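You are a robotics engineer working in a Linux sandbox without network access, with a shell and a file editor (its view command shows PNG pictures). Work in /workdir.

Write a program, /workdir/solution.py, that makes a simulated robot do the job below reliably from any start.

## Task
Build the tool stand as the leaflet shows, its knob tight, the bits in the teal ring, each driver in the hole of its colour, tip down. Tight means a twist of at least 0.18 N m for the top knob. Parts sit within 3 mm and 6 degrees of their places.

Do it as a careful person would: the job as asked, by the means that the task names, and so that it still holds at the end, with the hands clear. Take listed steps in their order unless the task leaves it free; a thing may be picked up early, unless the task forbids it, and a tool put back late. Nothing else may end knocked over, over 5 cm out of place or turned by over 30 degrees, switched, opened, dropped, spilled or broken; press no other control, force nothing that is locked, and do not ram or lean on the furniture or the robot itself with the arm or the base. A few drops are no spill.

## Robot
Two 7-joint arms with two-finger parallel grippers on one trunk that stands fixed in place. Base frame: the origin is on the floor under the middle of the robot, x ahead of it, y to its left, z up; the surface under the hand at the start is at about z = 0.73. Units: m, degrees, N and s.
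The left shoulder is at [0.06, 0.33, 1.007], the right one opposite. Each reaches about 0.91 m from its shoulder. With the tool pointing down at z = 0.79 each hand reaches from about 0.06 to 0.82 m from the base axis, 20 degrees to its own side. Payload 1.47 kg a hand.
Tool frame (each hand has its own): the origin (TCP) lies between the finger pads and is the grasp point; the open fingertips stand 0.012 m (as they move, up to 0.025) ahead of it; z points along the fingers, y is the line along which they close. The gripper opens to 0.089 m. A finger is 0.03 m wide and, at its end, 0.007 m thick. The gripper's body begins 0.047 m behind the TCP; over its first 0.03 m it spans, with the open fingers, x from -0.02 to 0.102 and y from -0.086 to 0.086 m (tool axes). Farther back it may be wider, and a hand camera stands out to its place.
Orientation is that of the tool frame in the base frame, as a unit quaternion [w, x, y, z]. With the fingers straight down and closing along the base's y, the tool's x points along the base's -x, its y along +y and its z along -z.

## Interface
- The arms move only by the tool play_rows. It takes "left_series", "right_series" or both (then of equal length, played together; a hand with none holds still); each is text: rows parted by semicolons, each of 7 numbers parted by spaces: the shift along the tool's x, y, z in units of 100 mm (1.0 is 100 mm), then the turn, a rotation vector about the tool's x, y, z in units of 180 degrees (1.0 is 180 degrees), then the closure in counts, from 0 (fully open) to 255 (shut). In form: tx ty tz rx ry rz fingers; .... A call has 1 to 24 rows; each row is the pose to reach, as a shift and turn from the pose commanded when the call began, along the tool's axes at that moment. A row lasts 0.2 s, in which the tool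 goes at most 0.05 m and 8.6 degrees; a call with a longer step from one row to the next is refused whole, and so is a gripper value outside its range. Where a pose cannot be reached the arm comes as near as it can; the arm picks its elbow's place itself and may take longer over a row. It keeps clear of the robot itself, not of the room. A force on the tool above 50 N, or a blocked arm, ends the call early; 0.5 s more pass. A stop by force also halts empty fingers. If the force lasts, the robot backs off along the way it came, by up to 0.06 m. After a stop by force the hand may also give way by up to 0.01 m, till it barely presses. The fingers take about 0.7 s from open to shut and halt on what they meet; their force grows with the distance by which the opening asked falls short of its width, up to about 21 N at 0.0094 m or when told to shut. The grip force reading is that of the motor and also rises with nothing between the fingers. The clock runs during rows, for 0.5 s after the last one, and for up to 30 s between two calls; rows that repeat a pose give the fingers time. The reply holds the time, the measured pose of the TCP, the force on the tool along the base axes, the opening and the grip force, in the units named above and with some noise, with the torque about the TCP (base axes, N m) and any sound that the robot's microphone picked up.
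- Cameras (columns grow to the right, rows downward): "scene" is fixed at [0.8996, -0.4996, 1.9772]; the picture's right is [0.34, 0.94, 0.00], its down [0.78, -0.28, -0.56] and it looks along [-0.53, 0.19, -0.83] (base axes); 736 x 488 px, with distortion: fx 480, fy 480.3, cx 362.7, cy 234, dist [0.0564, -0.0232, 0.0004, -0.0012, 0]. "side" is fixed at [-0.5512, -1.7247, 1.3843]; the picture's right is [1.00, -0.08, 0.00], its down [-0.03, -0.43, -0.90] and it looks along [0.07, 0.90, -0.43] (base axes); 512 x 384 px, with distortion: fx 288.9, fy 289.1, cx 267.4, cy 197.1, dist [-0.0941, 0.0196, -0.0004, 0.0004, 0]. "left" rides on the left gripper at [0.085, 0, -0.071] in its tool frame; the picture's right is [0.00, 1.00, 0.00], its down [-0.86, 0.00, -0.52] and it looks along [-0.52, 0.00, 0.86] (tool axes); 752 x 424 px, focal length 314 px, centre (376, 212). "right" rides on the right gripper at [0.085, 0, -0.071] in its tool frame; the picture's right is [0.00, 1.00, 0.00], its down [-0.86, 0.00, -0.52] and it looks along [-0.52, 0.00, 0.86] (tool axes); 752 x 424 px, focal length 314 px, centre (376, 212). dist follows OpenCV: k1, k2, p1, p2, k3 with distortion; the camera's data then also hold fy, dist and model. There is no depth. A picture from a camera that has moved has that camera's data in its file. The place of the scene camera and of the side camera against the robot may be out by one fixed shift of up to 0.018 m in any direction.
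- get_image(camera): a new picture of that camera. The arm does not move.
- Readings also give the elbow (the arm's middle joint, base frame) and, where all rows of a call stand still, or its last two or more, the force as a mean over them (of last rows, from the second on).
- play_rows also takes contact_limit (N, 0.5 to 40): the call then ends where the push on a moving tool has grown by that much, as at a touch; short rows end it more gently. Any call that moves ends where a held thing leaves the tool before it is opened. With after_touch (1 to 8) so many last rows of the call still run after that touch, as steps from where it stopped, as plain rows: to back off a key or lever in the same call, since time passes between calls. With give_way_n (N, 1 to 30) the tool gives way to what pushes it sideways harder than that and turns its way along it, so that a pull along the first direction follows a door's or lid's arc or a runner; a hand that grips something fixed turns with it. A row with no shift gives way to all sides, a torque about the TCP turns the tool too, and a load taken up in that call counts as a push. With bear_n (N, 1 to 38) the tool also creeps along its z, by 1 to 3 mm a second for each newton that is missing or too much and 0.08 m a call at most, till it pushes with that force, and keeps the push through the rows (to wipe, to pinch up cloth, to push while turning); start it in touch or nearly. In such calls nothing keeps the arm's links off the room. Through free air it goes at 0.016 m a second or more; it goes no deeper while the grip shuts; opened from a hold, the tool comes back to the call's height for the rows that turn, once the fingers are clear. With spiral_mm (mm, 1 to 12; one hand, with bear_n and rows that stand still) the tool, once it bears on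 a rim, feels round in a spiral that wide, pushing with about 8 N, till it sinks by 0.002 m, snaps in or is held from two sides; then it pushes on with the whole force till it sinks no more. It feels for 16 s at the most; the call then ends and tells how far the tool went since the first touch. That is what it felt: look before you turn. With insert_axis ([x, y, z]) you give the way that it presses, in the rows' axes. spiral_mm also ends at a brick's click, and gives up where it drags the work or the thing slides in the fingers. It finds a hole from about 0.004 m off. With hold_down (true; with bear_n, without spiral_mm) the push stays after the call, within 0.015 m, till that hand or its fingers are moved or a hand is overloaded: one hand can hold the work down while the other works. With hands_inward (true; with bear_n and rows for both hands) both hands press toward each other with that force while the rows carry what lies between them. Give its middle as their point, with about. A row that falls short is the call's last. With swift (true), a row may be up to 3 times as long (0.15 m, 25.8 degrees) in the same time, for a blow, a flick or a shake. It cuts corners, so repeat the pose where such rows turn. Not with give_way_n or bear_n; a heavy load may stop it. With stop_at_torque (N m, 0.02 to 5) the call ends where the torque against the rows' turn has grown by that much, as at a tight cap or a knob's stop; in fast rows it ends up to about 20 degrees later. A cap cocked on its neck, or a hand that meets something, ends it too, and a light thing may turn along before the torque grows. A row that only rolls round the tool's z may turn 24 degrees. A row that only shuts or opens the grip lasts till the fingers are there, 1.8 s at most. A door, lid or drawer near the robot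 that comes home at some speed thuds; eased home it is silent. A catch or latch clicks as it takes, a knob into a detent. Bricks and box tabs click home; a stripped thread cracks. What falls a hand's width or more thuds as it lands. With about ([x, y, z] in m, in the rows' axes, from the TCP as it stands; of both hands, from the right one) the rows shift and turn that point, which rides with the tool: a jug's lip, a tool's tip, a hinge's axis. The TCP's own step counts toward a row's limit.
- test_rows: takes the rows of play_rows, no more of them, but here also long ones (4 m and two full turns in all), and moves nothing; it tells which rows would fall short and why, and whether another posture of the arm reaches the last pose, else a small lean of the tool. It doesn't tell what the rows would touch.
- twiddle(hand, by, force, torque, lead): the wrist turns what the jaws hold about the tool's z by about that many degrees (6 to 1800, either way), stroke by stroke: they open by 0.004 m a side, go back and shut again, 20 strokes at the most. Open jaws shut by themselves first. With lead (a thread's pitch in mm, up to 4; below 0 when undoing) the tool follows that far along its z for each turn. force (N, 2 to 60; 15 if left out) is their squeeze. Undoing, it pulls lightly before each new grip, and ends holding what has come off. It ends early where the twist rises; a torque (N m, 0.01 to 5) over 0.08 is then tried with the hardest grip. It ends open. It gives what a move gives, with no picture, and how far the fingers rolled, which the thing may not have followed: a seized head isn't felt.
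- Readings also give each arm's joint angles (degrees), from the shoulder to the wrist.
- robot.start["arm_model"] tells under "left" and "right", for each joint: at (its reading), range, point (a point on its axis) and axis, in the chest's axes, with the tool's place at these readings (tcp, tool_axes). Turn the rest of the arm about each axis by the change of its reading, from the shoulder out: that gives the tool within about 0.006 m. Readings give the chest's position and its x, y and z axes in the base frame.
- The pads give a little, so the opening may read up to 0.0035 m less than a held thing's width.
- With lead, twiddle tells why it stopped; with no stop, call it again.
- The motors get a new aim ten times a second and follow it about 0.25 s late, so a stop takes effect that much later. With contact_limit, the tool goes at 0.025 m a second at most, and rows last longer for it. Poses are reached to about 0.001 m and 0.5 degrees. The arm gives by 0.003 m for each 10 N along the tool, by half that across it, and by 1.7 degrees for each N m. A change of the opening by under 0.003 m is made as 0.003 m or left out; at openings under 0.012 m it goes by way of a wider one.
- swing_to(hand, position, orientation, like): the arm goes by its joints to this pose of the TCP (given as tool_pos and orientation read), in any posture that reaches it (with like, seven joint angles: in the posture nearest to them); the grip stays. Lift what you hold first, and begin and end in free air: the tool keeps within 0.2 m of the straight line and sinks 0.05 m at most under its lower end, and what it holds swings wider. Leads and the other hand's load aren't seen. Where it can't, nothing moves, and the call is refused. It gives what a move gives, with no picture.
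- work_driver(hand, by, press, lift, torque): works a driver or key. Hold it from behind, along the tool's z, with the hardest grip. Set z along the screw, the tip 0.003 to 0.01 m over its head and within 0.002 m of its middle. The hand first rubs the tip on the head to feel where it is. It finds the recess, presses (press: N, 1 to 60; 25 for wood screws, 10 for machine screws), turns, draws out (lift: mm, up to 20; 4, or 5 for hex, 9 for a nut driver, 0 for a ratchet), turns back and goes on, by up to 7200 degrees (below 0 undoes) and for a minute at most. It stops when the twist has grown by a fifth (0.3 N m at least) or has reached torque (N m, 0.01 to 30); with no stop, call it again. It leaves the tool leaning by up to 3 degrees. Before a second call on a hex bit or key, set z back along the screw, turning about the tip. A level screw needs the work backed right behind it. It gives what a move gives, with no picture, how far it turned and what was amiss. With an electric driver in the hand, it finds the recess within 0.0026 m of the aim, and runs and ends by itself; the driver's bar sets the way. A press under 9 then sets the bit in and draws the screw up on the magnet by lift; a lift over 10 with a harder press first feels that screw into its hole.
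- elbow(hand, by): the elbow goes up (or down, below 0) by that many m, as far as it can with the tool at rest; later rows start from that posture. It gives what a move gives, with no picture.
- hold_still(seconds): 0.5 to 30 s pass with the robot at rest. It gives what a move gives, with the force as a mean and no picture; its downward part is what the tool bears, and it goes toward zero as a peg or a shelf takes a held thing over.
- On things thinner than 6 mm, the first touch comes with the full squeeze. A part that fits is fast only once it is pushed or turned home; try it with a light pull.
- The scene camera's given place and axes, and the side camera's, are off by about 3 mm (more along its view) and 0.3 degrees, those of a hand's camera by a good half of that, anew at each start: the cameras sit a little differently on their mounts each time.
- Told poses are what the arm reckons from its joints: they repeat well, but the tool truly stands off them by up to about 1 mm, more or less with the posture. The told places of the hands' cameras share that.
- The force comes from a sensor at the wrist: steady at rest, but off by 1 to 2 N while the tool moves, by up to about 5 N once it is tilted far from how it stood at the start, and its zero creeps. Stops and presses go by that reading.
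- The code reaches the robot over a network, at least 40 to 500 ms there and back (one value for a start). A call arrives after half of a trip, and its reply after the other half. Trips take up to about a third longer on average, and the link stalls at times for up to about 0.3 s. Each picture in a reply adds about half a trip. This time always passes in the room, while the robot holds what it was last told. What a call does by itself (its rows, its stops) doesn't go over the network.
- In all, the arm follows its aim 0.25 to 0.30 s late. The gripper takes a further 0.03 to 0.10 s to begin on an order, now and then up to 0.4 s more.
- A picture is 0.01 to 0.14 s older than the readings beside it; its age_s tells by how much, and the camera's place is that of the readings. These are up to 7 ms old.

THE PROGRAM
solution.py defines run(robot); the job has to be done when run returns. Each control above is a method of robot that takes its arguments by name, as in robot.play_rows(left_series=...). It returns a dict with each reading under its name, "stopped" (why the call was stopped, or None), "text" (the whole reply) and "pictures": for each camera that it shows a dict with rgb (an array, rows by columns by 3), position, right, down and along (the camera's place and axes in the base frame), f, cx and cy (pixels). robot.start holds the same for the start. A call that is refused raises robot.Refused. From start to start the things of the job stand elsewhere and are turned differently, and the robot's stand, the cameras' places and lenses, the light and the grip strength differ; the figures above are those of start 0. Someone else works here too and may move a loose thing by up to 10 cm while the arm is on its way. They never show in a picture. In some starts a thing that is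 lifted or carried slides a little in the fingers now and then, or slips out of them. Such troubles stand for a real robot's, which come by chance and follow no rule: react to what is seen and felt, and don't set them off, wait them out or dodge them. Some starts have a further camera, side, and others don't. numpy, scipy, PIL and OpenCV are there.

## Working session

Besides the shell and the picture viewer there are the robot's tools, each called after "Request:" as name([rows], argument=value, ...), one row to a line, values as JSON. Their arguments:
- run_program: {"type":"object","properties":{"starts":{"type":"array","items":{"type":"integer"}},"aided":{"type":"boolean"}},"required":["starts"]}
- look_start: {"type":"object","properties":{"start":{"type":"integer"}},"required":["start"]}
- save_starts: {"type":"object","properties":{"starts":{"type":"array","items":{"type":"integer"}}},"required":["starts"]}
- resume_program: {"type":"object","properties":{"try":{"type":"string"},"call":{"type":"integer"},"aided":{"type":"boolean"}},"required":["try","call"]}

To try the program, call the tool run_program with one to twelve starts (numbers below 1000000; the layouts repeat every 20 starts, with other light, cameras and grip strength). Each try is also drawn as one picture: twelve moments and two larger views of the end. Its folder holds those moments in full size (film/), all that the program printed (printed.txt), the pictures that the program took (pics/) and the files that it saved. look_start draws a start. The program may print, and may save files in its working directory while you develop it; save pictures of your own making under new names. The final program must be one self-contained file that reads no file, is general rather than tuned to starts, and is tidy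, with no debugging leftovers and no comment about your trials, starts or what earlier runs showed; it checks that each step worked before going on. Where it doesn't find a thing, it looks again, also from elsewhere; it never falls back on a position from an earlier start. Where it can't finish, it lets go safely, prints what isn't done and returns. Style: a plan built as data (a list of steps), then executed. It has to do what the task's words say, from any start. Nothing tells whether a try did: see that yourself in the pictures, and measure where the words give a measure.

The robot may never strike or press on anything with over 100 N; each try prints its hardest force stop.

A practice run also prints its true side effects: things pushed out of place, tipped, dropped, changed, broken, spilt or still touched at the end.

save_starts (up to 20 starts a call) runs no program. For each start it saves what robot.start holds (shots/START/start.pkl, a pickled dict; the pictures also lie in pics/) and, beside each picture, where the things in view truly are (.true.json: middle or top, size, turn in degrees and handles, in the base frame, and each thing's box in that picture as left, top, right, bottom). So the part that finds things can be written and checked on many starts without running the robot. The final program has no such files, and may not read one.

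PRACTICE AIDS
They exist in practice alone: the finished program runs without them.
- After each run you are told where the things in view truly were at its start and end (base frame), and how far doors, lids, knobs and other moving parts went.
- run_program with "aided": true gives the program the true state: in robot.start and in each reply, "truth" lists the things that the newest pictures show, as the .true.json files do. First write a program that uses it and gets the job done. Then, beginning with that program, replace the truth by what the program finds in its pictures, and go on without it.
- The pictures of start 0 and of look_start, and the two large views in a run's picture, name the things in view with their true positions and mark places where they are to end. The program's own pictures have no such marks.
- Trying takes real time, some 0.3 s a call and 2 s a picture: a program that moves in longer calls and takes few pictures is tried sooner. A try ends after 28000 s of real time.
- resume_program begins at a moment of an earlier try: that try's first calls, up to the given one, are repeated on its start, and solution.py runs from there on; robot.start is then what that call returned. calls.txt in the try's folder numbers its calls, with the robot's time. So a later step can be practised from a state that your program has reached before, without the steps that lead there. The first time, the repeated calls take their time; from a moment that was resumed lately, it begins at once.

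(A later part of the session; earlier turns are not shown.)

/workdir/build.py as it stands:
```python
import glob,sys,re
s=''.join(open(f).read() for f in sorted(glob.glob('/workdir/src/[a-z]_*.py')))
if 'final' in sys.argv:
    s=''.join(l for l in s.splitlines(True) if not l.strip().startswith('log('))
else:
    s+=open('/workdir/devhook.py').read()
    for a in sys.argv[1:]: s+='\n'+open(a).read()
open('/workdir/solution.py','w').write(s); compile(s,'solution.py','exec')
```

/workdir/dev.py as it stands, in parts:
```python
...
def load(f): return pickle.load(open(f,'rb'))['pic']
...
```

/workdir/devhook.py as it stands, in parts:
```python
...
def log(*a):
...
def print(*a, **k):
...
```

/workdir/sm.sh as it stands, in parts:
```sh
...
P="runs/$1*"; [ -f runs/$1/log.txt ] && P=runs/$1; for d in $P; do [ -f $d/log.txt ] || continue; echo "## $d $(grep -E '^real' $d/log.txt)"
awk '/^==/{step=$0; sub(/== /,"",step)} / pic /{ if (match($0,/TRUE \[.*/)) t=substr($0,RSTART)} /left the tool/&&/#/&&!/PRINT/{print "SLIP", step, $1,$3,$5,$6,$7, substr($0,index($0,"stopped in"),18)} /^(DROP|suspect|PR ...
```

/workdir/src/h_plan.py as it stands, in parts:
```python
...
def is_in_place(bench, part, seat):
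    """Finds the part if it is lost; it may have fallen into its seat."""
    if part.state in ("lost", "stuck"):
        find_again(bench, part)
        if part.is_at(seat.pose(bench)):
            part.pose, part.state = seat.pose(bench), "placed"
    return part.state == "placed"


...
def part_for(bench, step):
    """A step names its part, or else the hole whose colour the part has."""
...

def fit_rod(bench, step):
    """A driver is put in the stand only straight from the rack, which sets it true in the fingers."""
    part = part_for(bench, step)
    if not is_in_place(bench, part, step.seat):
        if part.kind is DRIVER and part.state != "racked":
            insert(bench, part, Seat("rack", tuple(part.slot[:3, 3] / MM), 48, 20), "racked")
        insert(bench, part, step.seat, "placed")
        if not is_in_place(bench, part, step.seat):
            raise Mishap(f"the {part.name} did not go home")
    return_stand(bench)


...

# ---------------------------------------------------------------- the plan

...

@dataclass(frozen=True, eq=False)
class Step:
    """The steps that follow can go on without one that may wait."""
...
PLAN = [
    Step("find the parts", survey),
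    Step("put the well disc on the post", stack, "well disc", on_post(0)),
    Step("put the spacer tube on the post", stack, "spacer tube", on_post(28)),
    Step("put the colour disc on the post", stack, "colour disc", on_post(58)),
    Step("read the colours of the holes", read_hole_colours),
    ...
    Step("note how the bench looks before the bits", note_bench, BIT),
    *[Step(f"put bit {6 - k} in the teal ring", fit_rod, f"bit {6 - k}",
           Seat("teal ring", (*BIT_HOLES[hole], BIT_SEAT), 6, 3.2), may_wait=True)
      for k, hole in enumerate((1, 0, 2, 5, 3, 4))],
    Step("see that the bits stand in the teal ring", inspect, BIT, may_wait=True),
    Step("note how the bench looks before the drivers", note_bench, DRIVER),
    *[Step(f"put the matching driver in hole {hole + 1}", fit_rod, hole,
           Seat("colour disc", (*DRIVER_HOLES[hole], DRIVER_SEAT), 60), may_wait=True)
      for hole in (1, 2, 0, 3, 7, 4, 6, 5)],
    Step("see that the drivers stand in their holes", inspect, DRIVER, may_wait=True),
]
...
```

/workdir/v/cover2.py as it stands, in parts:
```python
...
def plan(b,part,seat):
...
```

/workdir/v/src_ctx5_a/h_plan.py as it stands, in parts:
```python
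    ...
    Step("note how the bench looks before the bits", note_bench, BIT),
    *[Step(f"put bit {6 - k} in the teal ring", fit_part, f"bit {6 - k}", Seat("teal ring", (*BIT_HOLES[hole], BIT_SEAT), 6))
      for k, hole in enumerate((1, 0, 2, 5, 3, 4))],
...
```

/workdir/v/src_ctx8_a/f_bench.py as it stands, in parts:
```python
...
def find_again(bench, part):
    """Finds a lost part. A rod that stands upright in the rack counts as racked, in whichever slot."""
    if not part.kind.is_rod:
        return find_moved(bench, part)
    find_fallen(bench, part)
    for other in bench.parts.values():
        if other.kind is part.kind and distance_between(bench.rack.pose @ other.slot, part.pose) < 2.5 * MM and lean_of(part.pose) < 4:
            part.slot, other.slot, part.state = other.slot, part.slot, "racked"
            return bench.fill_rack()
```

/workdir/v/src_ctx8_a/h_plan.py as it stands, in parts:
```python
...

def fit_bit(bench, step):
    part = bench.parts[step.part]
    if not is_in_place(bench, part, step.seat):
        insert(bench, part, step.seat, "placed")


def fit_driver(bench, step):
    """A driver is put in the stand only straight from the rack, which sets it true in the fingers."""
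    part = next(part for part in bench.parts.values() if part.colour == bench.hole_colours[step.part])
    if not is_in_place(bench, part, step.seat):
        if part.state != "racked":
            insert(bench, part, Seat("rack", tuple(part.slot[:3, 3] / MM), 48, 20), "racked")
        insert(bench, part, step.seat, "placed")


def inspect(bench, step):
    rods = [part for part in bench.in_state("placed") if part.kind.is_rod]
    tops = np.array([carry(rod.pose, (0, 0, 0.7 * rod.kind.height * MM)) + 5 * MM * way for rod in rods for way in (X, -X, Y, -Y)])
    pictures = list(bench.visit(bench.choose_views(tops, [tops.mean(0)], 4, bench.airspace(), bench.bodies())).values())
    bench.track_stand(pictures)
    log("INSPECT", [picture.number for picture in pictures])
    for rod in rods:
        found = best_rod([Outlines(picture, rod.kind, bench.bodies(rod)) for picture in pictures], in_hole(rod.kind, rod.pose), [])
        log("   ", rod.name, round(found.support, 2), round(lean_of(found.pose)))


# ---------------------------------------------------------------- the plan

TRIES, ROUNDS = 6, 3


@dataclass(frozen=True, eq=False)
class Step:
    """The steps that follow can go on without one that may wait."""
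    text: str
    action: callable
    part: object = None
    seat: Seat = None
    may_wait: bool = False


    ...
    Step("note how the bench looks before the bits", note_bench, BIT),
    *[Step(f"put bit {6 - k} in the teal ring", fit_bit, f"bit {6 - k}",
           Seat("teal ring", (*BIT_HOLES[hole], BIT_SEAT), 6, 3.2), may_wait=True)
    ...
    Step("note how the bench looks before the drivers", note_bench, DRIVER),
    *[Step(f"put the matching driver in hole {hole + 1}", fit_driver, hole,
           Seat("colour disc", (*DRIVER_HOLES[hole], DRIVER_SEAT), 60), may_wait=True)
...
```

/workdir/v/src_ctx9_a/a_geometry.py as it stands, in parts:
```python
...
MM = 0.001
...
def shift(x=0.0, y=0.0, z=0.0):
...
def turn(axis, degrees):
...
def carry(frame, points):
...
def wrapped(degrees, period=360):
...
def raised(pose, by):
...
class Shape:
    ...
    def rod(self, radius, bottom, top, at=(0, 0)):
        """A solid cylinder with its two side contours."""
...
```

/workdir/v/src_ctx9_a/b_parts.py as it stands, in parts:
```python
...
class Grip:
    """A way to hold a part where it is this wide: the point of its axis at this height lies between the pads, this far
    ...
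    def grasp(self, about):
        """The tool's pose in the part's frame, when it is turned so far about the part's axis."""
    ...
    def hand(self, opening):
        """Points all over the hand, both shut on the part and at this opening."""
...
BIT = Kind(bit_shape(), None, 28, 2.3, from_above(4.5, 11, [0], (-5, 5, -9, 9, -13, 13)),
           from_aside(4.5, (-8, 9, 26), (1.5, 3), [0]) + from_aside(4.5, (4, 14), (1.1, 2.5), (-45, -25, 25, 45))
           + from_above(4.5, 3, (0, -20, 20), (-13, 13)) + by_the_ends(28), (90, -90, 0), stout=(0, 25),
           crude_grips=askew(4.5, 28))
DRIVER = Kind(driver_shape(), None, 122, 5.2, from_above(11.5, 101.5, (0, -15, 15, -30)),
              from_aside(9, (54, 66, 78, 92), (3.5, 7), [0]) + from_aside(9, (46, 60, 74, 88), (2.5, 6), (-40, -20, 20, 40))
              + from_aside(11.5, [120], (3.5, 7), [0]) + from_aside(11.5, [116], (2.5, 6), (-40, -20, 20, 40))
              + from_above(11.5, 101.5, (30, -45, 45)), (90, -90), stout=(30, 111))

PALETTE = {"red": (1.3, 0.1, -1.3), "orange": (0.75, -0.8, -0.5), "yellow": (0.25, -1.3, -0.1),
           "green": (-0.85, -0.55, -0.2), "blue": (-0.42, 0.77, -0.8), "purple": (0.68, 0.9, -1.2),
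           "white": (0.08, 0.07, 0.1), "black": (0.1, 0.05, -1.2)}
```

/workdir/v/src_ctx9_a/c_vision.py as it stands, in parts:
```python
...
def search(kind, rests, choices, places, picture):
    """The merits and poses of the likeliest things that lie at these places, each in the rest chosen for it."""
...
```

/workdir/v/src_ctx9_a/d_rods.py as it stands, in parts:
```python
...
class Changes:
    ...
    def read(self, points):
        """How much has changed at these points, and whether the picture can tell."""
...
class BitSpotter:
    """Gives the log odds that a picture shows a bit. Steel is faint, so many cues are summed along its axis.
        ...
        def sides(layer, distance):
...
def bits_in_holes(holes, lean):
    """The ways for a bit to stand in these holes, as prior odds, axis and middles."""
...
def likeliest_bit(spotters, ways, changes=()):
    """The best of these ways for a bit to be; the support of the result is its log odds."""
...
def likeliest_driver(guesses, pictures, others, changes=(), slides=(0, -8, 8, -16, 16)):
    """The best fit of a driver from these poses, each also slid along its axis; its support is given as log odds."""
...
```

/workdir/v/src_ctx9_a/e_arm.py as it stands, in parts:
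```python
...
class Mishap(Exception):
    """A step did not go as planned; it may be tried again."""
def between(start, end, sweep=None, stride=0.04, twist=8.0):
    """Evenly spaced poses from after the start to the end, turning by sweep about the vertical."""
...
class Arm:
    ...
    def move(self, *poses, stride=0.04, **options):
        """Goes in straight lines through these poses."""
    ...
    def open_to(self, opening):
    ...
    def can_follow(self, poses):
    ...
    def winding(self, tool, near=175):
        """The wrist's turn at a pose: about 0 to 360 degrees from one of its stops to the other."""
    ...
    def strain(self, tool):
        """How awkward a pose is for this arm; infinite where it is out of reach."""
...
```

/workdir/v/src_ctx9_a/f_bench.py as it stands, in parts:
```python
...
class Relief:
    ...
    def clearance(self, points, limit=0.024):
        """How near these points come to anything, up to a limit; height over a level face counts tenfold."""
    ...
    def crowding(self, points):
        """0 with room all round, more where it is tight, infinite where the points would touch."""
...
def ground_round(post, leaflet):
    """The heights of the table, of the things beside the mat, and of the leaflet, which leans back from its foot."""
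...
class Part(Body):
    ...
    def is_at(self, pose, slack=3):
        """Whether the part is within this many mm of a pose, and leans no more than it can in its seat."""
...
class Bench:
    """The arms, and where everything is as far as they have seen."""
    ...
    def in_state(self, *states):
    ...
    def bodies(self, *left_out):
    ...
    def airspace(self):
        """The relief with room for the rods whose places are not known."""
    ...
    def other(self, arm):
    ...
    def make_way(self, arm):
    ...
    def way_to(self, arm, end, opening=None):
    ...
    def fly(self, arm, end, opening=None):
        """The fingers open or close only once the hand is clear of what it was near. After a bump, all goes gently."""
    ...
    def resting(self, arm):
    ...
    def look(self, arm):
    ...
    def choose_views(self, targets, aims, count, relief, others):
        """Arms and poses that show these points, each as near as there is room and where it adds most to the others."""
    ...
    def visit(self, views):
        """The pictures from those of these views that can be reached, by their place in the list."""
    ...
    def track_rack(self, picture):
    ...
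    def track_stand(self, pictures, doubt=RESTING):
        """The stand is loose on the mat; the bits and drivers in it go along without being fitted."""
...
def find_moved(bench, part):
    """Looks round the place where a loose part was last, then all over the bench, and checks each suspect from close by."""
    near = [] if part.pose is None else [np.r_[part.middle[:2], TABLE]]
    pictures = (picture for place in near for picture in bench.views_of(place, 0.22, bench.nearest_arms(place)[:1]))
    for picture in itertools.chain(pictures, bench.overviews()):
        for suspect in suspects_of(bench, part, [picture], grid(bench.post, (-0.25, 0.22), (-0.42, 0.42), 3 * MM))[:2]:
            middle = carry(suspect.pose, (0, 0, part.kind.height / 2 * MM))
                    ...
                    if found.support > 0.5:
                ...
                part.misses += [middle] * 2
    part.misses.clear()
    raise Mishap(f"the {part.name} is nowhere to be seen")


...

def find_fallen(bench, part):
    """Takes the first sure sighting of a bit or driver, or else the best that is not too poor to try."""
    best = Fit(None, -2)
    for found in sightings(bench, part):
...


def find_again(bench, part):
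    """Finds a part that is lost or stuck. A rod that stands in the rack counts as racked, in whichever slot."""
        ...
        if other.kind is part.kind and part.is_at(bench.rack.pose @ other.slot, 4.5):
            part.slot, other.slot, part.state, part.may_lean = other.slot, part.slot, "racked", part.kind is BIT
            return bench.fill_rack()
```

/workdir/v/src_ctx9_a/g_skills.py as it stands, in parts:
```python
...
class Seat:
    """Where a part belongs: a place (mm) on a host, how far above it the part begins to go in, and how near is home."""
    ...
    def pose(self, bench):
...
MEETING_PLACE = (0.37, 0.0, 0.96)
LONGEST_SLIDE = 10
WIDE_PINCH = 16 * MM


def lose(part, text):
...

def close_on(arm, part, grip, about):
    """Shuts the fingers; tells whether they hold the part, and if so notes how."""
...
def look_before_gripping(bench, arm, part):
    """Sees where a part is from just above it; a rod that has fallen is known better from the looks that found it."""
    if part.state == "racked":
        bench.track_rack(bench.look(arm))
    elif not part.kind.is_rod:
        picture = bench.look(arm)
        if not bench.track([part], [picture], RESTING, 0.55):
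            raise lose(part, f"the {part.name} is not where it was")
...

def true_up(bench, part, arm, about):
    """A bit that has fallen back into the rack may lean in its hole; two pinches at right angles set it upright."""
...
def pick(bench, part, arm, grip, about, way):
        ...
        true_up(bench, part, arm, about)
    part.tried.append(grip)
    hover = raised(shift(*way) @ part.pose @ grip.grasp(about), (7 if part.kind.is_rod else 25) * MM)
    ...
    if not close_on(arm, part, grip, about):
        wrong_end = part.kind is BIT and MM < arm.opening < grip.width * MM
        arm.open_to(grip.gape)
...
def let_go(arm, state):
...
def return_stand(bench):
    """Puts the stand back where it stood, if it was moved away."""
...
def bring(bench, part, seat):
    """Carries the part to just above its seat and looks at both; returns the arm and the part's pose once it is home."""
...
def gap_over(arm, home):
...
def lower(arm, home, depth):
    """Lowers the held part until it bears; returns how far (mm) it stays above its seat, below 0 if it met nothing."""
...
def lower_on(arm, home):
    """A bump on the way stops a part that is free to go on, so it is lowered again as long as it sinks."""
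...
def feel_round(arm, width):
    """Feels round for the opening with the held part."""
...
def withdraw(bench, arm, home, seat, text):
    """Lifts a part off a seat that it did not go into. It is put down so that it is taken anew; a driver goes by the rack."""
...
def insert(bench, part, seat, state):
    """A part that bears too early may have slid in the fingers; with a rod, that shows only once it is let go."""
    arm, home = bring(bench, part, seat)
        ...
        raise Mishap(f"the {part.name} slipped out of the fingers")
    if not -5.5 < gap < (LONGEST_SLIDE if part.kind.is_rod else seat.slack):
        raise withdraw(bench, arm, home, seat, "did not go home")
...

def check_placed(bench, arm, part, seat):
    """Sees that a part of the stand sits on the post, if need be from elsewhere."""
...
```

```bash
cd /workdir && cat dev.py && sed -n 1,148p src/d_rods.py && grep -n "def wrapped" -A3 src/a_geometry.py
```

```text
import glob, cv2, numpy as np, pickle
from mont import mont
exec(''.join(open(f).read() for f in sorted(glob.glob('src/[a-z]_*.py'))))
def load(f): return pickle.load(open(f,'rb'))['pic']
def draw(pic,items,k=3,pad=15,gain=1.5,box=None):
    im=(255*(np.clip(pic.rgb[...,::-1],0,255)/255)**(1/gain)).astype(np.uint8)
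    U=[pic.trace(pic.edges_of(s,p),p)[0] for s,p in items]; U=np.concatenate(U) if U else np.zeros((0,2))
    if box is None:
        lo=np.maximum(U.min(0)-pad,0).astype(int); hi=(U.max(0)+pad).astype(int)
    else: lo,hi=np.array(box[:2]),np.array(box[2:])
    im=cv2.resize(im[lo[1]:hi[1],lo[0]:hi[0]],None,fx=k,fy=k,interpolation=cv2.INTER_CUBIC)
    for u in U: cv2.circle(im,tuple((((u-lo+0.5)*k-0.5)*16).astype(int).tolist()),14,(0,0,255),-1,cv2.LINE_AA,4)
    return im[::-1,::-1].copy()
np.set_printoptions(suppress=True, precision=2, linewidth=200)
SC=np.array([1e3]*3+[57.3]*3)
def log(*a): print(*a)
def rp(run,n,start='*'):
    d=pickle.load(open(glob.glob(f'runs/{run:03d}_start{start}/p{n:03d}.pkl')[0],'rb'))
    pic=Picture(dict(d['pic'],rgb=cv2.imdecode(d['pic']['rgb'],1)),d['mount'],d['opening'])
    b=d['world']['base'][0]
    pic.balance((0.5,0) if b is None else b[:3,3])
    return pic,d
def full(pic,items=(),k=1,gain=1.3): return draw(pic,items,k=k,gain=gain,box=(0,0,752,424))


# ---------------------------------------------------------------- finding a fallen bit or driver

class Changes:
    """Where a picture differs from an earlier one from the same place, but for the things known to have moved."""

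    def __init__(self, picture, earlier, bodies, moved, part):
        self.picture, self.depth = picture, picture.depth_of(bodies)
        behind = np.minimum(self.depth + 2 * MM, picture.depth_of([]))
        covered = np.pad(np.uint8(picture.depth_of(moved + picture.blockers) < behind)[2:-2, 2:-2], 2, constant_values=1)
        self.telling = cv2.dilate(covered, np.ones((5, 5))) == 0
        odd = self.difference(earlier, 2 * part.kind.radius * MM * picture.focal / 0.2)
        self.strength = np.clip(odd / (2 * np.percentile(odd, 80) + 0.03) - 0.3, 0, 1) * self.telling
        if part.colour is not None:
            self.strength *= np.sqrt(colour_match(picture.relative(picture.rgb), PALETTE[part.colour]))

    def difference(self, earlier, width):
        """The change in tone at each pixel, without slight shifts and without changes of light over wide areas."""
        picture = self.picture
        places = earlier.project(picture.eye + picture.rays * self.depth[..., None])
        greys = [np.uint8(rgb.mean(-1)) for rgb in (picture.rgb, picture.sample(earlier.rgb, places))]
        flow = cv2.DISOpticalFlow_create(cv2.DISOPTICAL_FLOW_PRESET_MEDIUM).calc(*greys, None)
        changes = []
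        for slip in (0, np.clip(flow, -4, 4)):
            now, before = np.log(picture.rgb + 20), np.log(picture.sample(earlier.rgb, places + slip) + 20)
            ratio = np.uint8(np.clip(128.5 + 128 * (now - before), 0, 255))
            now -= cv2.medianBlur(ratio, 2 * int(2.5 * width) + 1) / 128 - 1
            near = np.ones((3, 3))
            changes.append(np.abs(now - np.clip(now, cv2.erode(before, near), cv2.dilate(before, near))).max(-1))
        return np.minimum(*changes)

    def read(self, points):
        """How much has changed at these points, and whether the picture can tell."""
        cells, ahead = self.picture.cells(points), (points - self.picture.eye) @ self.picture.camera[:3, 2]
        tells = (ahead < self.depth[cells] + 2 * MM) & self.telling[cells]
        return self.strength[cells] * tells, tells

    def merit(self, kind, middles, axes):
        """High where all along a rod's stout part has changed, but not on both sides of it or beyond its ends."""
        middles, half = middles[:, None], np.ptp(kind.stout) / 2 * MM * axes[:, None]
        across = np.cross(axes[:, None], unit(middles - self.picture.eye))
        line, aside = middles + np.linspace(-0.95, 0.95, 8)[:, None] * half, kind.radius * MM * unit(across)
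        (one, tells), (other, _) = (self.read(line + side * aside) for side in (-0.45, 0.45))
        flanks = np.minimum(*(self.read(line[:, 1::2] + side * aside)[0] for side in (-2.5, 2.5)))
        beyond = self.read(middles + np.c_[[-1.35, 1.35]] * half)[0]
        size = np.linalg.norm(across[:, 0], axis=-1) + 0.15
        return size * (((one + other) / 2 - 0.35 * tells).mean(1) - 0.7 * flanks.mean(1) - 0.1 * beyond.mean(1))

    def suspects(self, height):
        """Points along the rays through the changes, from the surface behind them up to this height."""
        found = np.flatnonzero(self.strength > 0.5)
        found = found[::1 + len(found) // 8000]
        depths = self.depth.ravel()[found, None] - np.arange(2 * MM, height, 3 * MM)
        return (self.picture.eye + self.picture.rays.reshape(-1, 1, 3)[found] * depths[..., None]).reshape(-1, 3)


def search_rod(kind, views, ground, allowed):
    """The merit, middle and axis of the likeliest rod that rests on the ground and shows in these views."""
    def merit(middles, axes):
        along = (np.linspace(0, kind.height, 7) - np.mean(kind.stout)) * MM
        points = middles[:, None] + np.r_[along, -along][:, None] * axes[:, None]
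        afloat = np.maximum((points[..., 2] - ground(points)).min(1) - (kind.radius + 2) * MM, 0)
        return sum(view.merit(kind, middles, axes) for view in views) - afloat / 0.01 - 9 * ~allowed(middles)

    points = np.concatenate([view.suspects(0.7 * kind.height * MM + 0.01) for view in views])
    points = points[allowed(points)]
    agreement = sum(strength - 0.35 * tells for strength, tells in (view.read(points) for view in views))
    points = points[np.argsort(-agreement)[:20000]]
    points = points[np.sort(np.unique(np.round(points / (1.2 * kind.radius * MM)), axis=0, return_index=True)[1])][:600]
    axes = np.r_[directions_within(80, 70), np.c_[polar(1, np.arange(0, 180, 6)), np.zeros(30)]]
    middles, axes = np.repeat(points, len(axes), 0), np.tile(axes, (len(points), 1))
    merits, found = merit(middles, axes), [(0.0, None, None)]
    length, chance = np.ptp(kind.stout) * MM, np.random.default_rng(0)
    while len(found) < 12 and np.any(merits > 0):
        middle, axis = middles[merits.argmax()], axes[merits.argmax()]
        merits[(np.linalg.norm(middles - middle, axis=1) < length / 2) & (np.abs(axes @ axis) > 0.7)] = 0
        for scale in (1, 0.6, 0.35, 0.2):
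            noise = scale * np.r_[np.zeros((1, 7)), chance.normal(size=(300, 7))]
            tried = (middle + 0.6 * kind.radius * MM * noise[:, :3] + 0.15 * length * noise[:, 3:4] * axis,
                     unit(axis + 0.12 * noise[:, 4:]))
            rated = merit(*tried)
            middle, axis = (values[rated.argmax()] for values in tried)
        found.append((rated.max(), middle, axis))
    return max(found, key=lambda entry: entry[0])


def pose_along(point, axis, height):
    """The pose of a rod with this axis that has this height (mm) at the point; its y axis lies level."""
    pose = shift(*point) @ turn(Z, np.degrees(np.arctan2(axis[1], axis[0])))
    return pose @ turn(Y, np.degrees(np.arccos(np.clip(axis[2], -1, 1)))) @ shift(z=-height * MM)


def directions_within(degrees, count):
    """Evenly spread directions within this angle of the vertical."""
    rises = np.linspace(1, np.cos(np.radians(degrees)), count)
    return np.c_[polar(np.sqrt(1 - rises[:, None] ** 2), 137.5 * np.arange(count)), rises]


class BitSpotter:
    """Gives the log odds that a picture shows a bit. Steel is faint, so many cues are summed along its axis.

    For each stretch of the axis (mm from the foot) WEIGHTS tells what these cues count: being in view; differing from
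    the background; edges 1.1 mm to either side, and to both; the same at 2.2 mm; edges at 3.6 mm; a step along the axis;
    and a step that runs on to both sides.
    """
    PITCH = np.array([0.7, 0.36])
    WEIGHTS = {(-4.5, -1.5): (-2.3, -0.8, -1.9, -1.3, -1.3, -0.7, -0.1, 1.8, 0.4),
               (-1.0, 1.0): (-2.3, 1.2, -0.3, -0.7, 0.8, 2.4, -1.1, 3.1, -1.0),
               (1.4, 8.5): (-1.6, 0.2, 0.9, 1.6, 1.7, 3.1, -0.9, -3.7, -2.0),
               (9.0, 16.5): (-0.5, 1.0, 0.8, 0.8, 1.8, 2.6, -1.2, -4.5, -1.7),
               (17.0, 19.0): (-1.7, 0.5, 0.1, -0.4, 1.1, 1.0, -1.1, 1.8, -0.5),
               (19.5, 26.5): (-2.5, 2.1, 3.5, 4.1, -0.2, -1.3, -2.8, -1.8, -0.7),
               (27.0, 29.0): (-1.6, 1.5, 0.6, 0.8, -1.1, -0.7, -2.0, 2.5, -1.2),
               (29.5, 32.5): (-0.5, -1.6, -1.7, 1.2, -1.1, 1.0, -0.6, 0.6, 0.1)}

    def __init__(self, picture, others):
        """The other rods, the fingers, and all holes and screws are left out of account."""
        plain = [body for body in others if not body.kind.is_rod]
        depth = picture.depth_of(plain)
        known = np.uint8(picture.depth_of(others + picture.blockers) < depth)
        for body in plain:
            for *place, z, radius in body.shape.marks:
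                rim = carry(body.pose, np.c_[polar(radius, np.arange(0, 360, 30)) + place, np.full(12, z)])
                if picture.shows(rim[:1] + 0.5 * MM * Z, plain).any():
                    cv2.fillConvexPoly(known, np.int32(picture.project(rim).round()), 1)
        self.picture = picture
        self.layers = np.dstack([np.log(picture.rgb + 20), np.float32(depth * (cv2.dilate(known, np.ones((3, 3))) == 0))])
        heights = BIT.height / 2 + self.PITCH[0] * np.arange(-27, 28)
        stretches = np.array([(low < heights) & (heights < high) for low, high in self.WEIGHTS])
        self.kernels = np.transpose(list(self.WEIGHTS.values())) @ (stretches / stretches.sum(1, keepdims=True))

    def odds(self, axis, middles):
        """The odds of bits with this axis at these middles; the picture may be out by about a millimetre."""
        picture, centre = self.picture, middles.mean(0)
        across = np.cross(axis, unit(centre - picture.eye))
        size, across = np.linalg.norm(across), unit(across)
        sights, normal = middles - picture.eye, np.cross(axis, across)
        places = picture.eye + sights * ((centre - picture.eye) @ normal / (sights @ normal))[:, None] - centre
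        places = places @ np.c_[axis, across] / (self.PITCH * MM)
        reach = np.minimum(np.abs(places).max(0) + (31, 19), 90).astype(int)
        lengths, widths = (np.arange(-count, count + 1) * step * MM for count, step in zip(reach, self.PITCH))
        points = centre + lengths[:, None, None] * axis + widths[:, None] * across
        pixels = picture.project(points)
        patch = picture.sample(self.layers, pixels)
        clear = picture.inside(pixels) & ((points - picture.eye) @ picture.camera[:3, 2] < patch[..., 3] + 3 * MM)
        odds = np.sqrt(size) * sum(cv2.filter2D(np.float32(cue * clear), -1, kernel, borderType=cv2.BORDER_CONSTANT)
                                   for cue, kernel in zip(self.cues(patch[..., :3]), self.kernels))
59:def wrapped(degrees, period=360):
60-    return (degrees + period / 2) % period - period / 2
61-
62-
```

```bash
cd /workdir && python3 - <<'E'
def sub(p,a,b,new):
    s=open(p).read(); i=s.index(a); j=s.index(b,i) if b else i+len(a)
    open(p,'w').write(s[:i]+new+s[j:])
g='src/g_skills.py'; h='src/h_plan.py'; b='src/b_parts.py'; f='src/f_bench.py'
sub(b,'@dataclass(frozen=True, eq=False)\nclass Kind:',None,'''def pinches(reach, spare):
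    """Grips that only feel a standing bit, with room for it to lean."""
    return [Grip(4.5, reach, 0, offset, cost=(offset / 6) ** 2, spare=spare) for offset in (0, -5, 5, -9, 9, -12, 12)]


@dataclass(frozen=True, eq=False)
class Kind:''')
sub(b,'\nPALETTE =',None,'''TIP_PINCHES, SHANK_PINCHES, BIT_TIP = pinches(21, 9), pinches(11, 3.5), 3.4

PALETTE =''')
sub(g,'LONGEST_SLIDE = 10\nWIDE_PINCH = 16 * MM\n',None,'LONGEST_SLIDE = 10\n')
sub(g,'def close_on(',None,'''def wrong_end(bit):
    bit.pose, bit.state = bit.pose @ shift(z=BIT.height * MM) @ turn(Y, 180), "loose"
    return Mishap(f"the {bit.name} is the other way round")


def close_on(''')
sub(g,'''        bench.track_rack(bench.look(arm))
    elif not part.kind.is_rod:''',None,'''        bench.track_rack(bench.look(arm))
    elif part.state == "placed":
        bench.track_stand([bench.look(arm)])
    elif not part.kind.is_rod:''')
sub(g,'def true_up(','    part.tried.append(grip)','''def pinch(bench, bit, grips, before=None):
    """Shuts the fingers on a standing bit, across a pinch before; returns the turn, and the width (mm) if one was felt."""
    relief, options = bench.relief(bit), []
    for grip, about in itertools.product(grips, range(0, 360, 10)):
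        if before is None or abs(wrapped(about - before, 180)) >= 50:
            tool = bit.pose @ grip.grasp(about)
            cost = grip.cost + relief.crowding(carry(tool, grip.hand(grip.gape)))
            options += [(cost + arm.strain(tool) + 3 * bench.resting(arm), arm, grip, about) for arm in bench.arms]
    for cost, arm, grip, about in sorted(options, key=lambda option: option[0])[:12]:
        bench.make_way(arm)
        hover = raised(bit.pose @ grip.grasp(about), (BIT.height + 8 - grip.height) * MM)
        if cost < np.inf and arm.can_follow(bench.way_to(arm, bit.pose @ grip.grasp(about), grip.gape)):
            bench.fly(arm, hover, grip.gape)
            look_before_gripping(bench, arm, bit)
            width = None
            if not arm.move(bit.pose @ grip.grasp(about), stride=3 * MM, contact_limit=4):
                arm.open_to(0)
                width = arm.opening / MM
                arm.open_to(grip.gape)
            arm.move(raised(arm.pose, hover[2, 3] - arm.pose[2, 3]), stride=0.01)
            log("pinch", bit.name, round(cost, 1), about, grip.offset, width)
            return about, width
    return None, None


def true_up(bench, bit):
    """A bit may lean in its hole. Two pinches from different sides set it upright, and tell that its tip is up."""
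    about, width = pinch(bench, bit, TIP_PINCHES)
    if width is None:
        about, width = pinch(bench, bit, TIP_PINCHES, about)
    if width is not None and not 1 < width < BIT_TIP:
        raise wrong_end(bit) if width > 1 else lose(bit, f"the {bit.name} is not in its hole")
    pinch(bench, bit, SHANK_PINCHES, about)
    bit.may_lean = False


def pick(bench, part, arm, grip, about, way):
''')
sub(g,'        wrong_end = part.kind is BIT','    part.misses.clear()','''        thin = part.kind is BIT and MM < arm.opening < grip.width * MM
        arm.open_to(grip.gape)
        raise wrong_end(part) if thin else lose(part, f"the fingers missed the {part.name}")
''')
sub(g,'''                find_again(bench, part)
            arm, *choice''',None,'''                find_again(bench, part)
            if part.state == "racked" and part.may_lean:
                true_up(bench, part)
            arm, *choice''')
sub(g,'def check_placed(',None,'''def is_caught(arm):
    """Whether the held bit, lifted a little, meets a wall on either side."""
    start, forces = raised(arm.pose, MM), []
    for side in (1, -1):
        arm.move(start, start @ shift(y=side * 2.5 * MM), stride=1.3 * MM)
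        forces.append(arm.force @ start[:3, 1])
    arm.move(start, stride=1.3 * MM)
    log("caught", np.round(forces, 1))
    return forces[1] - forces[0] > 3.5


def insert_bit(bench, bit, seat):
    """Unless a bit comes straight from the rack and sinks all the way, it is let go only once it is felt in its hole."""
    arm, home = bring(bench, bit, seat)
    lower(arm, home, seat.depth)
    bit.may_lean |= abs(lower_on(arm, home)) > 2
    for width in (3, 5, None):
        caught = arm.still_holds and (not bit.may_lean or is_caught(arm))
        if not arm.still_holds:
            raise Mishap(f"the {bit.name} slipped out of the fingers")
        if caught:
            break
        if width is None or gap_over(arm, home) < -5:
            raise withdraw(bench, arm, home, seat, "did not go home")
        feel_round(arm, width)
    if gap_over(arm, home) > 2.5:
        lower_on(arm, home)
    let_go(arm, "placed")
    bit.pose = seat.pose(bench)


def check_placed(''')
sub(g,'''    """A part that bears too early may have slid in the fingers; with a rod, that shows only once it is let go."""''',None,'''    """A part that bears too early may have slid in the fingers; with a driver, that shows only once it is let go."""''')
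sub(g,'(LONGEST_SLIDE if part.kind.is_rod else seat.slack)',None,'(LONGEST_SLIDE if part.kind is DRIVER else seat.slack)')
sub(h,'def fit_rod(','# ---------------------------------------------------------------- the plan','''def fit_bit(bench, step):
    bit = part_for(bench, step)
    if not is_in_place(bench, bit, step.seat):
        insert_bit(bench, bit, step.seat)
    if bit.may_lean:
        true_up(bench, bit)
    return_stand(bench)


def fit_driver(bench, step):
    """A driver is put in the stand only straight from the rack, which sets it true in the fingers."""
    driver = part_for(bench, step)
    if not is_in_place(bench, driver, step.seat):
        if driver.state != "racked":
            insert(bench, driver, Seat("rack", tuple(driver.slot[:3, 3] / MM), 48, 20), "racked")
        insert(bench, driver, step.seat, "placed")
        if not is_in_place(bench, driver, step.seat):
            raise Mishap(f"the {driver.name} did not go home")
    return_stand(bench)


def look_over(bench, kind):
    """The rods of this kind that were put in the stand, and pictures of them from several sides."""
    rods = [part for part in bench.in_state("placed") if part.kind is kind]
    tops = np.array([carry(rod.pose, 0.7 * kind.height * MM * Z) + 5 * MM * way for rod in rods for way in (X, -X, Y, -Y)])
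    views = bench.choose_views(tops, [tops.mean(0)], 4, bench.airspace(), bench.bodies()) if rods else []
    pictures = list(bench.visit(views).values())
    bench.track_stand(pictures)
    log("INSPECT", [picture.number for picture in pictures])
    return rods, pictures


def inspect_bits(bench, step):
    """A bit that is not clearly seen upright in its hole is felt for."""
    bits, pictures = look_over(bench, BIT)
    for bit in bits:
        found = likeliest_bit([BitSpotter(picture, bench.bodies(bit)) for picture in pictures], bits_in_holes([bit.pose], 4))
        log("   ", bit.name, round(found.support))
        if found.support < 2:
            true_up(bench, bit)


def inspect_drivers(bench, step):
    """A driver that is not seen in its hole counts as lost, so that its step is done again."""
    drivers, pictures = look_over(bench, DRIVER)
    for driver in drivers:
        found = likeliest_driver([driver.pose], pictures, bench.bodies(driver), slides=(0, 5))
        log("   ", driver.name, round(found.support), ((carry(found.pose, 61 * MM * Z) - driver.middle) / MM).round(1).tolist())
        if found.support < -1 or not driver.is_at(found.pose):
            driver.state = "lost"


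''')
s=open(h).read()
s=s.replace('teal ring", fit_rod,','teal ring", fit_bit,').replace('{hole + 1}", fit_rod,','{hole + 1}", fit_driver,').replace('inspect, BIT, may_wait','inspect_bits, may_wait').replace('inspect, DRIVER, may_wait','inspect_drivers, may_wait').replace('BIT_SEAT), 6, 3.2)','BIT_SEAT), 6)')
open(h,'w').write(s)
sub(f,'''    find_fallen(bench, part)
    for other in''',None,'''    find_fallen(bench, part)
    part.may_lean = part.kind is BIT
    for other in''')
sub(f,'part.slot, other.slot, part.state, part.may_lean = other.slot, part.slot, "racked", part.kind is BIT',None,'part.slot, other.slot, part.state = other.slot, part.slot, "racked"')
E
python3 build.py && python3 v/names.py; grep -n "def is_at" -A5 src/f_bench.py; cat v/cover4.py | head -50
```

```text
undefined {'STATE'}
unused set()
151:    def is_at(self, pose, slack=3):
152-        """Whether the part is within this many mm of a pose, and leans no more than it can in its seat."""
153-        lean = 22 if self.kind is BIT else 5
154-        return np.linalg.norm(self.middle - carry(pose, self.kind.height / 2 * MM * Z)) < slack * MM and lean_of(self.pose) < lean
155-
156-
exec(open('/workdir/v/cover2.py').read().split("if __name__=='__main__':\n  for id_")[0])
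for id_,b,part,p,a in cases():
    for q in b.parts.values():
        if q.kind is BIT and q is not part and q.state=='loose': q.state='gone'
    come_to_rest(part,pose_along(np.array(p),a,14),Relief(b.bodies(part),below=p[2]+.008))
    if id_=='38/231':
        c=[c for c in samples() if c['id']==id_][0]; print(c['leaflet'][:3,3]-b.post,yaw_of(c['leaflet']),part.middle,b.relief().ground[b.relief().cells(part.middle)]); continue
    way=(0,.11,0) if part.middle[1]<b.post[1] else (-.11,0,0)
    for q in [b.base]+b.in_state('placed'): q.pose=shift(*way)@q.pose
    seat=[s for s in PLAN if s.part==part.name][0].seat
    print(id_,plan(b,part,seat))
```

```bash
cd /workdir && cat v/cover2.py; cat v/ds.py | head -70
```

```text
exec(open('/workdir/v/ds.py').read())
cv2.setNumThreads(1)
def plan(b,part,seat):
    relief=b.relief(part); W=ways_to_pick(b,part,seat,relief,[*part.kind.grips,*part.kind.odd_grips]) or ways_to_pick(b,part,seat,relief,part.kind.crude_grips); n=0
    for o in W[:400]:
        g=o[2]; tool=part.pose@g.grasp(o[3]); n+=1
        if way_in(part,g,tool,relief) is not None:
            return f"{o[0]:.0f} {o[1].side[0]} {'direct' if o[4] else 'hand' if detour(part.kind,g)==22 else 'lay'} w{g.width} t{g.tilt} r{g.roll} l{g.lean} o{g.offset} slant{slant_of(tool):.0f} clr{relief.clearance(carry(tool,g.hand(g.gape)))/MM:.1f} #{n}/{len(W)}"
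    return f"NONE {len(W)}"
def cases():
    for c in samples():
        if c['id'] in ('29/221','30/519','34/338','38/231','39/191'):
            b,part=world(c); yield c['id'],b,part,c['truth']['centre'],taxis(c['truth'])
    for run,st,n,name,p,a in ((26,11,244,'bit 3',(.4595,.028,.732),(.86,-.5,0)),(26,7,361,'bit 6',(.5685,-.1665,.732),(.94,-.34,0))):
        f=sorted(glob.glob(f'runs/{run:03d}_start{st}/p*.pkl')); n=min(int(x[-7:-4]) for x in f if int(x[-7:-4])>=n)
        b,part=world(dict(run=run,st=st,close=[n],name=name,last=None,leaflet=None)); b.ground=ground_round(b.post,shift(*b.post+.125*X)); yield f'{run}_{st}',b,part,p,np.array(a)
if __name__=='__main__':
  for id_,b,part,p,a in cases():
    for q in b.parts.values():
        if q.kind is BIT and q is not part and q.state=='loose': q.state='gone'
    t0=time.time(); come_to_rest(part,pose_along(np.array(p),a,14),Relief(b.bodies(part),below=p[2]+.008))
    d=(part.middle-b.post)/MM
    print(id_,d.round(),'r%.0f'%np.hypot(*d[:2]),'ang%.0f'%np.degrees(np.arccos(abs(unit(d[:2])@a[:2]))),plan(b,part,[s for s in PLAN if s.part==part.name][0].seat),'%.0fs'%(time.time()-t0))
import sys,re; sys.path.insert(0,'/workdir')
exec(open('v/t_views.py').read().split("if __name__")[0])
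exec(open('v/t_cl.py').read().split("exec(open('dev.py').read())")[1].split("if __name__")[0])
def log(*a): pass
def samples(word='bit'):
    out=[]
    for f in sorted(glob.glob('/workdir/runs/025_start*/c0*.pkl')):
        c=pickle.load(open(f,'rb'))
        if c['name'].startswith(word): c['st']=int(f[23:25]); c['run']=25; c['id']=f[23:25]+'/'+f[-7:-4]; out.append(c)
    return out
def world(c):
    e=rp(c['run'],c['close'][0],c['st'])[1]; b=Bench(R)
    for q,(p,s) in e['world'].items(): b.parts[q].pose,b.parts[q].state,b.parts[q].colour=p,s,e['colours'][q]
    part=b.parts[c['name']]; part.state,part.pose='lost',c['last']
    b.leaflet.pose=c['leaflet']; b.ground=ground_round(b.post,c['leaflet']) if c['leaflet'] is not None else TABLE
    return b,part
def taxis(t): return carry(turn(Z,t['yaw']+90)@turn(Y,t['tilt']),Z)
def closes(c): return [rp(c['run'],n,c['st'])[0] for n in c['close']]
```

```bash
cd /workdir && cat > v/cover5.py <<'E'
exec(open('/workdir/v/cover2.py').read().split("if __name__=='__main__':\n  for id_")[0])
def state(f):
    d=pickle.load(open('runs/'+f,'rb')); b=Bench(R)
    for n,v in d['more'].items(): vars(b.parts[n]).update(v)
    b.leaflet.pose=d['leaflet']; b.ground=ground_round(b.post,d['leaflet']); return b
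def state_before(run,text):
    L=open(f'runs/{run}/log.txt').read(); i=L.index('== '+text); return state(run+'/'+re.search(r'state (s\d+)',L[i:]).group(1)+'.pkl')
if __name__=='__main__':
  for run in ('029_start60','029_start61','029_start65'):
    b=state_before(run,'see that the bits')
    for st in PLAN:
        if st.action is not fit_bit: continue
        bit=b.parts[st.part]; relief=b.relief(bit); before=None; out=[]
        for grips in (TIP_PINCHES,SHANK_PINCHES):
            O=[]
            for grip,about in itertools.product(grips,range(0,360,10)):
                if before is None or abs(wrapped(about-before,180))>=50:
                    tool=bit.pose@grip.grasp(about); P=carry(tool,grip.hand(grip.gape))
                    O+=[(round(grip.cost+relief.crowding(P)+a.strain(tool),1),a.side[0],about,grip.offset,round(relief.clearance(P)/MM,1)) for a in b.arms]
            o=min(O); before=o[2]; out.append(o)
        keep=bit.pose; wrong_end(bit)
        print(run,st.part,out,plan(b,bit,st.seat)); bit.pose,bit.state=keep,'placed'
E
python3 v/cover5.py | sed 's/np.float64//g; s/np.float32//g'
```

```text
029_start60 bit 6 [((3.9), 'l', 60, 9, (9.4)), ((11.2), 'l', 10, 12, (2.9))] 47 l lay w4.5 t135 r0 l0 o-14.4 slant45 clr9.2 #1/6
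029_start60 bit 5 [((3.8), 'l', 0, 9, (9.4)), ((11.0), 'r', 310, 12, (3.0))] NONE 0
029_start60 bit 4 [((4.1), 'r', 300, -9, (9.5)), ((10.9), 'l', 70, 12, (3.1))] 46 r lay w4.5 t135 r0 l0 o-14.4 slant45 clr8.8 #1/14
029_start60 bit 3 [((4.0), 'r', 300, 9, (9.3)), ((10.7), 'l', 70, -12, (3.2))] 50 r lay w4.5 t135 r0 l0 o-14.4 slant45 clr4.5 #1/5
029_start60 bit 2 [((3.7), 'l', 0, -9, (9.7)), ((10.6), 'l', 50, -12, (3.2))] 45 l lay w4.5 t135 r0 l0 o-14.4 slant45 clr9.5 #1/17
029_start60 bit 1 [((4.0), 'l', 60, -9, (9.4)), ((10.5), 'r', 290, 12, (3.3))] 46 l lay w4.5 t135 r0 l0 o-14.4 slant45 clr8.8 #1/15
029_start61 bit 6 [((3.9), 'l', 50, 9, (9.2)), ((7.9), 'l', 100, 12, (5.3))] 47 l lay w4.5 t135 r0 l0 o-14.4 slant45 clr9.3 #1/10
029_start61 bit 5 [((3.7), 'l', 0, 9, (9.7)), ((10.9), 'l', 130, -12, (3.2))] 49 l lay w4.5 t135 r0 l0 o-14.4 slant45 clr5.2 #1/4
029_start61 bit 4 [((4.2), 'l', 120, 9, (9.5)), ((10.9), 'l', 70, 12, (3.1))] 48 l lay w4.5 t135 r0 l0 o-14.4 slant45 clr9.4 #1/13
029_start61 bit 3 [((4.2), 'l', 120, -9, (9.5)), ((10.6), 'l', 70, -12, (3.2))] 48 r lay w4.5 t135 r0 l0 o-14.4 slant45 clr8.8 #1/7
029_start61 bit 2 [((3.8), 'l', 0, -9, (9.5)), ((10.5), 'l', 50, -12, (3.2))] 45 l lay w4.5 t135 r0 l0 o-14.4 slant45 clr8.9 #1/18
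029_start61 bit 1 [((4.0), 'l', 50, -9, (9.0)), ((7.8), 'l', 100, -12, (5.4))] 46 l lay w4.5 t135 r0 l0 o-14.4 slant45 clr9.4 #1/17
029_start65 bit 6 [((4.2), 'l', 60, 9, (9.2)), ((11.1), 'r', 290, -12, (3.0))] 47 l lay w4.5 t135 r0 l0 o-14.4 slant45 clr9.2 #1/9
029_start65 bit 5 [((3.8), 'r', 0, 9, (9.6)), ((11.0), 'r', 310, 12, (3.0))] 56 r lay w4.5 t135 r0 l0 o-14.4 slant45 clr2.4 #1/1
029_start65 bit 4 [((4.1), 'r', 300, -9, (9.0)), ((11.1), 'r', 350, -12, (3.0))] 46 r lay w4.5 t135 r0 l0 o-14.4 slant45 clr9.1 #1/18
029_start65 bit 3 [((3.9), 'r', 300, 9, (9.6)), ((10.7), 'r', 350, 12, (3.1))] 47 r lay w4.5 t135 r0 l0 o-14.4 slant45 clr8.7 #1/5
029_start65 bit 2 [((3.8), 'r', 0, -9, (9.3)), ((10.9), 'r', 310, -12, (3.1))] 45 r lay w4.5 t135 r0 l0 o-14.4 slant45 clr9.2 #1/15
029_start65 bit 1 [((4.1), 'r', 240, 9, (9.7)), ((10.4), 'r', 290, 12, (3.3))] 48 r lay w4.5 t135 r0 l0 o-14.4 slant45 clr9.4 #1/11
```

```bash
cd /workdir && python3 - <<'E'
def sub(p,a,b,new):
    s=open(p).read(); i=s.index(a); j=s.index(b,i) if b else i+len(a)
    open(p,'w').write(s[:i]+new+s[j:])
g='src/g_skills.py'; h='src/h_plan.py'; b='src/b_parts.py'; f='src/f_bench.py'
sub(b,'def pinches(','@dataclass(frozen=True, eq=False)\nclass Kind:','')
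sub(b,'TIP_PINCHES, SHANK','\nPALETTE','TIP_PINCHES, BIT_TIP = [Grip(4.5, 21, 0, offset, cost=abs(offset) / 6, spare=9) for offset in (0, -6, 6)], 3.4\n')
sub(g,'def pinch(','def pick(','''def ways_to_pinch(bench, bit):
    """The costs, arms, grips and pairs of turns with which a standing bit can be pinched from two sides, the best first."""
    relief, options = bench.relief(bit), []
    for grip in TIP_PINCHES:
        tools = {about: bit.pose @ grip.grasp(about) for about in range(0, 450, 10)}
        room = {about: grip.cost + relief.crowding(carry(tool, grip.hand(grip.gape))) for about, tool in tools.items()}
        for arm, first, apart in itertools.product(bench.arms, range(0, 360, 10), (50, 90)):
            turns = first, first + apart
            cost = sum(room[about] + arm.strain(tools[about]) for about in turns) + 3 * bench.resting(arm) - apart / 10
            options.append((cost + abs(np.diff([arm.winding(tools[about]) for about in turns])[0]) / 50, arm, grip, turns))
    return sorted((option for option in options if option[0] < np.inf), key=lambda option: option[0])


def pinch(bench, bit, arm, grip, about):
    """Shuts the fingers on a standing bit and opens them again; returns the width felt (mm), or None if they bumped."""
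    bench.fly(arm, raised(bit.pose @ grip.grasp(about), 0.015), grip.gape)
    look_before_gripping(bench, arm, bit)
    target, width = bit.pose @ grip.grasp(about), None
    if not arm.move(raised(target, 0.012), target, stride=3 * MM, contact_limit=4):
        arm.open_to(0)
        width = arm.opening / MM
        arm.open_to(grip.gape)
    arm.move(raised(target, 0.015), stride=0.01)
    log("pinch", bit.name, about, grip.offset, width)
    return width


def true_up(bench, bit):
    """A bit may lean in its hole. Two pinches from different sides set it upright, and tell that its tip is up."""
    for _, arm, grip, turns in ways_to_pinch(bench, bit)[:12]:
        bench.make_way(arm)
        first, second = (bit.pose @ grip.grasp(about) for about in turns)
        if arm.can_follow(bench.way_to(arm, first, grip.gape) + between(first, second)):
            widths = [width for about in turns for width in [pinch(bench, bit, arm, grip, about)] if width is not None]
            if max(widths, default=0) < 1:
                raise lose(bit, f"the {bit.name} is not felt in its hole")
            if min(widths) > BIT_TIP:
                raise wrong_end(bit)
            break
    bit.may_lean = False


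''')
E
python3 build.py && python3 v/names.py; cat > v/cover6.py <<'E'
exec(open('/workdir/v/cover5.py').read().split("if __name__=='__main__':\n  for run")[0])
for run in ('029_start60','029_start65'):
  for text in ('see that the bits','put bit 6'):
    b=state_before(run,text)
    for st in PLAN:
        if st.action is not fit_bit: continue
        bit=b.parts[st.part]; relief=b.relief(bit); t0=time.time(); W=ways_to_pinch(b,bit); c,a,g,T=W[0]
        print(run,st.part,bit.state,len(W),round(c,1),a.side,g.offset,T,[round(relief.clearance(carry(bit.pose@g.grasp(t),g.hand(g.gape)))/MM,1) for t in T],round(time.time()-t0,1))
E
python3 v/cover6.py | sed 's/np.float64//g; s/np.float32//g'
```

```text
undefined {'STATE'}
unused set()
029_start60 bit 6 placed 6 11.5 left 6 (40, 90) [(4.6), (2.4)] 0.4
029_start60 bit 5 placed 6 12.3 left 6 (340, 390) [(4.4), (2.3)] 0.4
029_start60 bit 4 placed 6 11.2 right -6 (270, 320) [(2.5), (4.7)] 0.4
029_start60 bit 3 placed 6 12.4 right 6 (270, 320) [(2.3), (4.4)] 0.5
029_start60 bit 2 placed 6 10.7 right -6 (330, 380) [(2.6), (4.6)] 0.5
029_start60 bit 1 placed 6 11.8 left -6 (30, 80) [(2.3), (4.6)] 0.5
029_start60 bit 6 racked 254 -2.1 right 0 (270, 360) [(8.4), (6.1)] 0.5
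029_start60 bit 5 racked 222 -2.1 right 0 (270, 360) [(8.4), (6.1)] 0.3
029_start60 bit 4 racked 174 -2.0 right 0 (270, 360) [(8.4), (6.1)] 0.4
029_start60 bit 3 racked 82 -1.9 right 0 (270, 360) [(8.4), (6.1)] 0.4
029_start60 bit 2 racked 115 -1.7 right 0 (270, 360) [(8.4), (6.1)] 0.4
029_start60 bit 1 racked 126 -1.6 right 0 (260, 350) [(7.8), (5.8)] 0.3
029_start65 bit 6 placed 6 12.7 left 6 (30, 80) [(2.3), (4.4)] 0.3
029_start65 bit 5 placed 6 12.1 right -6 (150, 200) [(2.6), (4.5)] 0.3
029_start65 bit 4 placed 7 13.5 right -6 (280, 330) [(4.3), (2.0)] 0.4
029_start65 bit 3 placed 7 10.2 right 6 (280, 330) [(4.9), (2.6)] 0.3
029_start65 bit 2 placed 7 13.0 left -6 (340, 390) [(4.2), (2.3)] 0.3
029_start65 bit 1 placed 6 11.1 right 6 (220, 270) [(4.8), (2.6)] 0.4
029_start65 bit 6 racked 252 -1.8 right 0 (270, 360) [(8.4), (6.1)] 0.4
029_start65 bit 5 racked 115 -1.6 right 0 (260, 350) [(7.8), (5.8)] 0.4
029_start65 bit 4 racked 77 -1.5 right 0 (260, 350) [(7.8), (5.8)] 0.4
029_start65 bit 3 racked 81 -1.4 right 0 (260, 350) [(7.8), (5.8)] 0.5
029_start65 bit 2 racked 115 -1.2 right 0 (260, 350) [(7.8), (5.8)] 0.4
029_start65 bit 1 racked 126 -0.9 right 0 (260, 350) [(7.8), (5.8)] 0.3
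```

```bash
cd /workdir && sed -i 's/Grip(4.5, 21, 0, offset, cost=abs(offset) \/ 6, spare=9) for offset in (0, -6, 6)/Grip(4.5, 22, 0, offset, cost=abs(offset) \/ 7, spare=8) for offset in (0, -7, 7)/' src/b_parts.py && sed -i 's/for about in range(0, 450, 10)}/for about in range(0, 450, 5)}/; s/itertools.product(bench.arms, range(0, 360, 10), (50, 90))/itertools.product(bench.arms, range(0, 360, 5), (50, 90))/' src/g_skills.py && python3 v/cover6.py | sed 's/np.float64//g; s/np.float32//g' | head -8
cat > v/x.py <<'E'
# experiments on bits: uncertain holds and flips
PLAN[:]=PLAN[:[s.part for s in PLAN].index(DRIVER)]
ROUNDS=1
_bring=bring; _n=[0]
ERR=[(0,0,0),(3,0,-3.5),(-2.5,1,3),(1.5,-1,-4),(-3.5,0,0),(0,1.5,5)]
def bring(bench,part,seat):
    arm,home=_bring(bench,part,seat)
    if part.kind is BIT and _n[0]<6:
        e=np.array(ERR[_n[0]])*MM; _n[0]+=1
        arm.hold=shift(*-e)@arm.hold; part.may_lean=True; log("ERR",e/MM)
    return arm,home
E
grep -n "state s" runs/029_start65/log.txt | sed -n 9,11p; grep -n "^== " runs/029_start65/log.txt | sed -n 9,11p
```

```text
029_start60 bit 6 placed 50 3.4 left 7 (35, 85) [(6.7), (6.8)] 1.0
029_start60 bit 5 placed 39 4.1 right 7 (335, 385) [(6.7), (6.7)] 1.1
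029_start60 bit 4 placed 50 3.5 right -7 (275, 325) [(6.9), (6.9)] 1.1
029_start60 bit 3 placed 50 3.6 right 7 (275, 325) [(6.6), (6.6)] 1.1
029_start60 bit 2 placed 40 3.6 right -7 (335, 385) [(7.0), (6.9)] 1.1
029_start60 bit 1 placed 50 3.5 left -7 (35, 85) [(6.8), (6.7)] 1.1
029_start60 bit 6 racked 447 -2.4 right 0 (270, 360) [(8.4), (6.6)] 0.8
029_start60 bit 5 racked 370 -2.4 right 0 (270, 360) [(8.4), (6.6)] 0.7
213:   state s131
235:   state s159
255:   state s175
212:== note how the bench looks before the bits
234:== put bit 6 in the teal ring
254:== put bit 5 in the teal ring
```

```bash
cd /workdir && cat >> v/x.py <<'E'
STATE='029_start65/s159.pkl'; OFFSET=159
PLAN[:]=PLAN[[s.part for s in PLAN].index('bit 6'):]
E
python3 build.py v/x.py && python3 v/names.py
```

```text
undefined set()
unused set()
```

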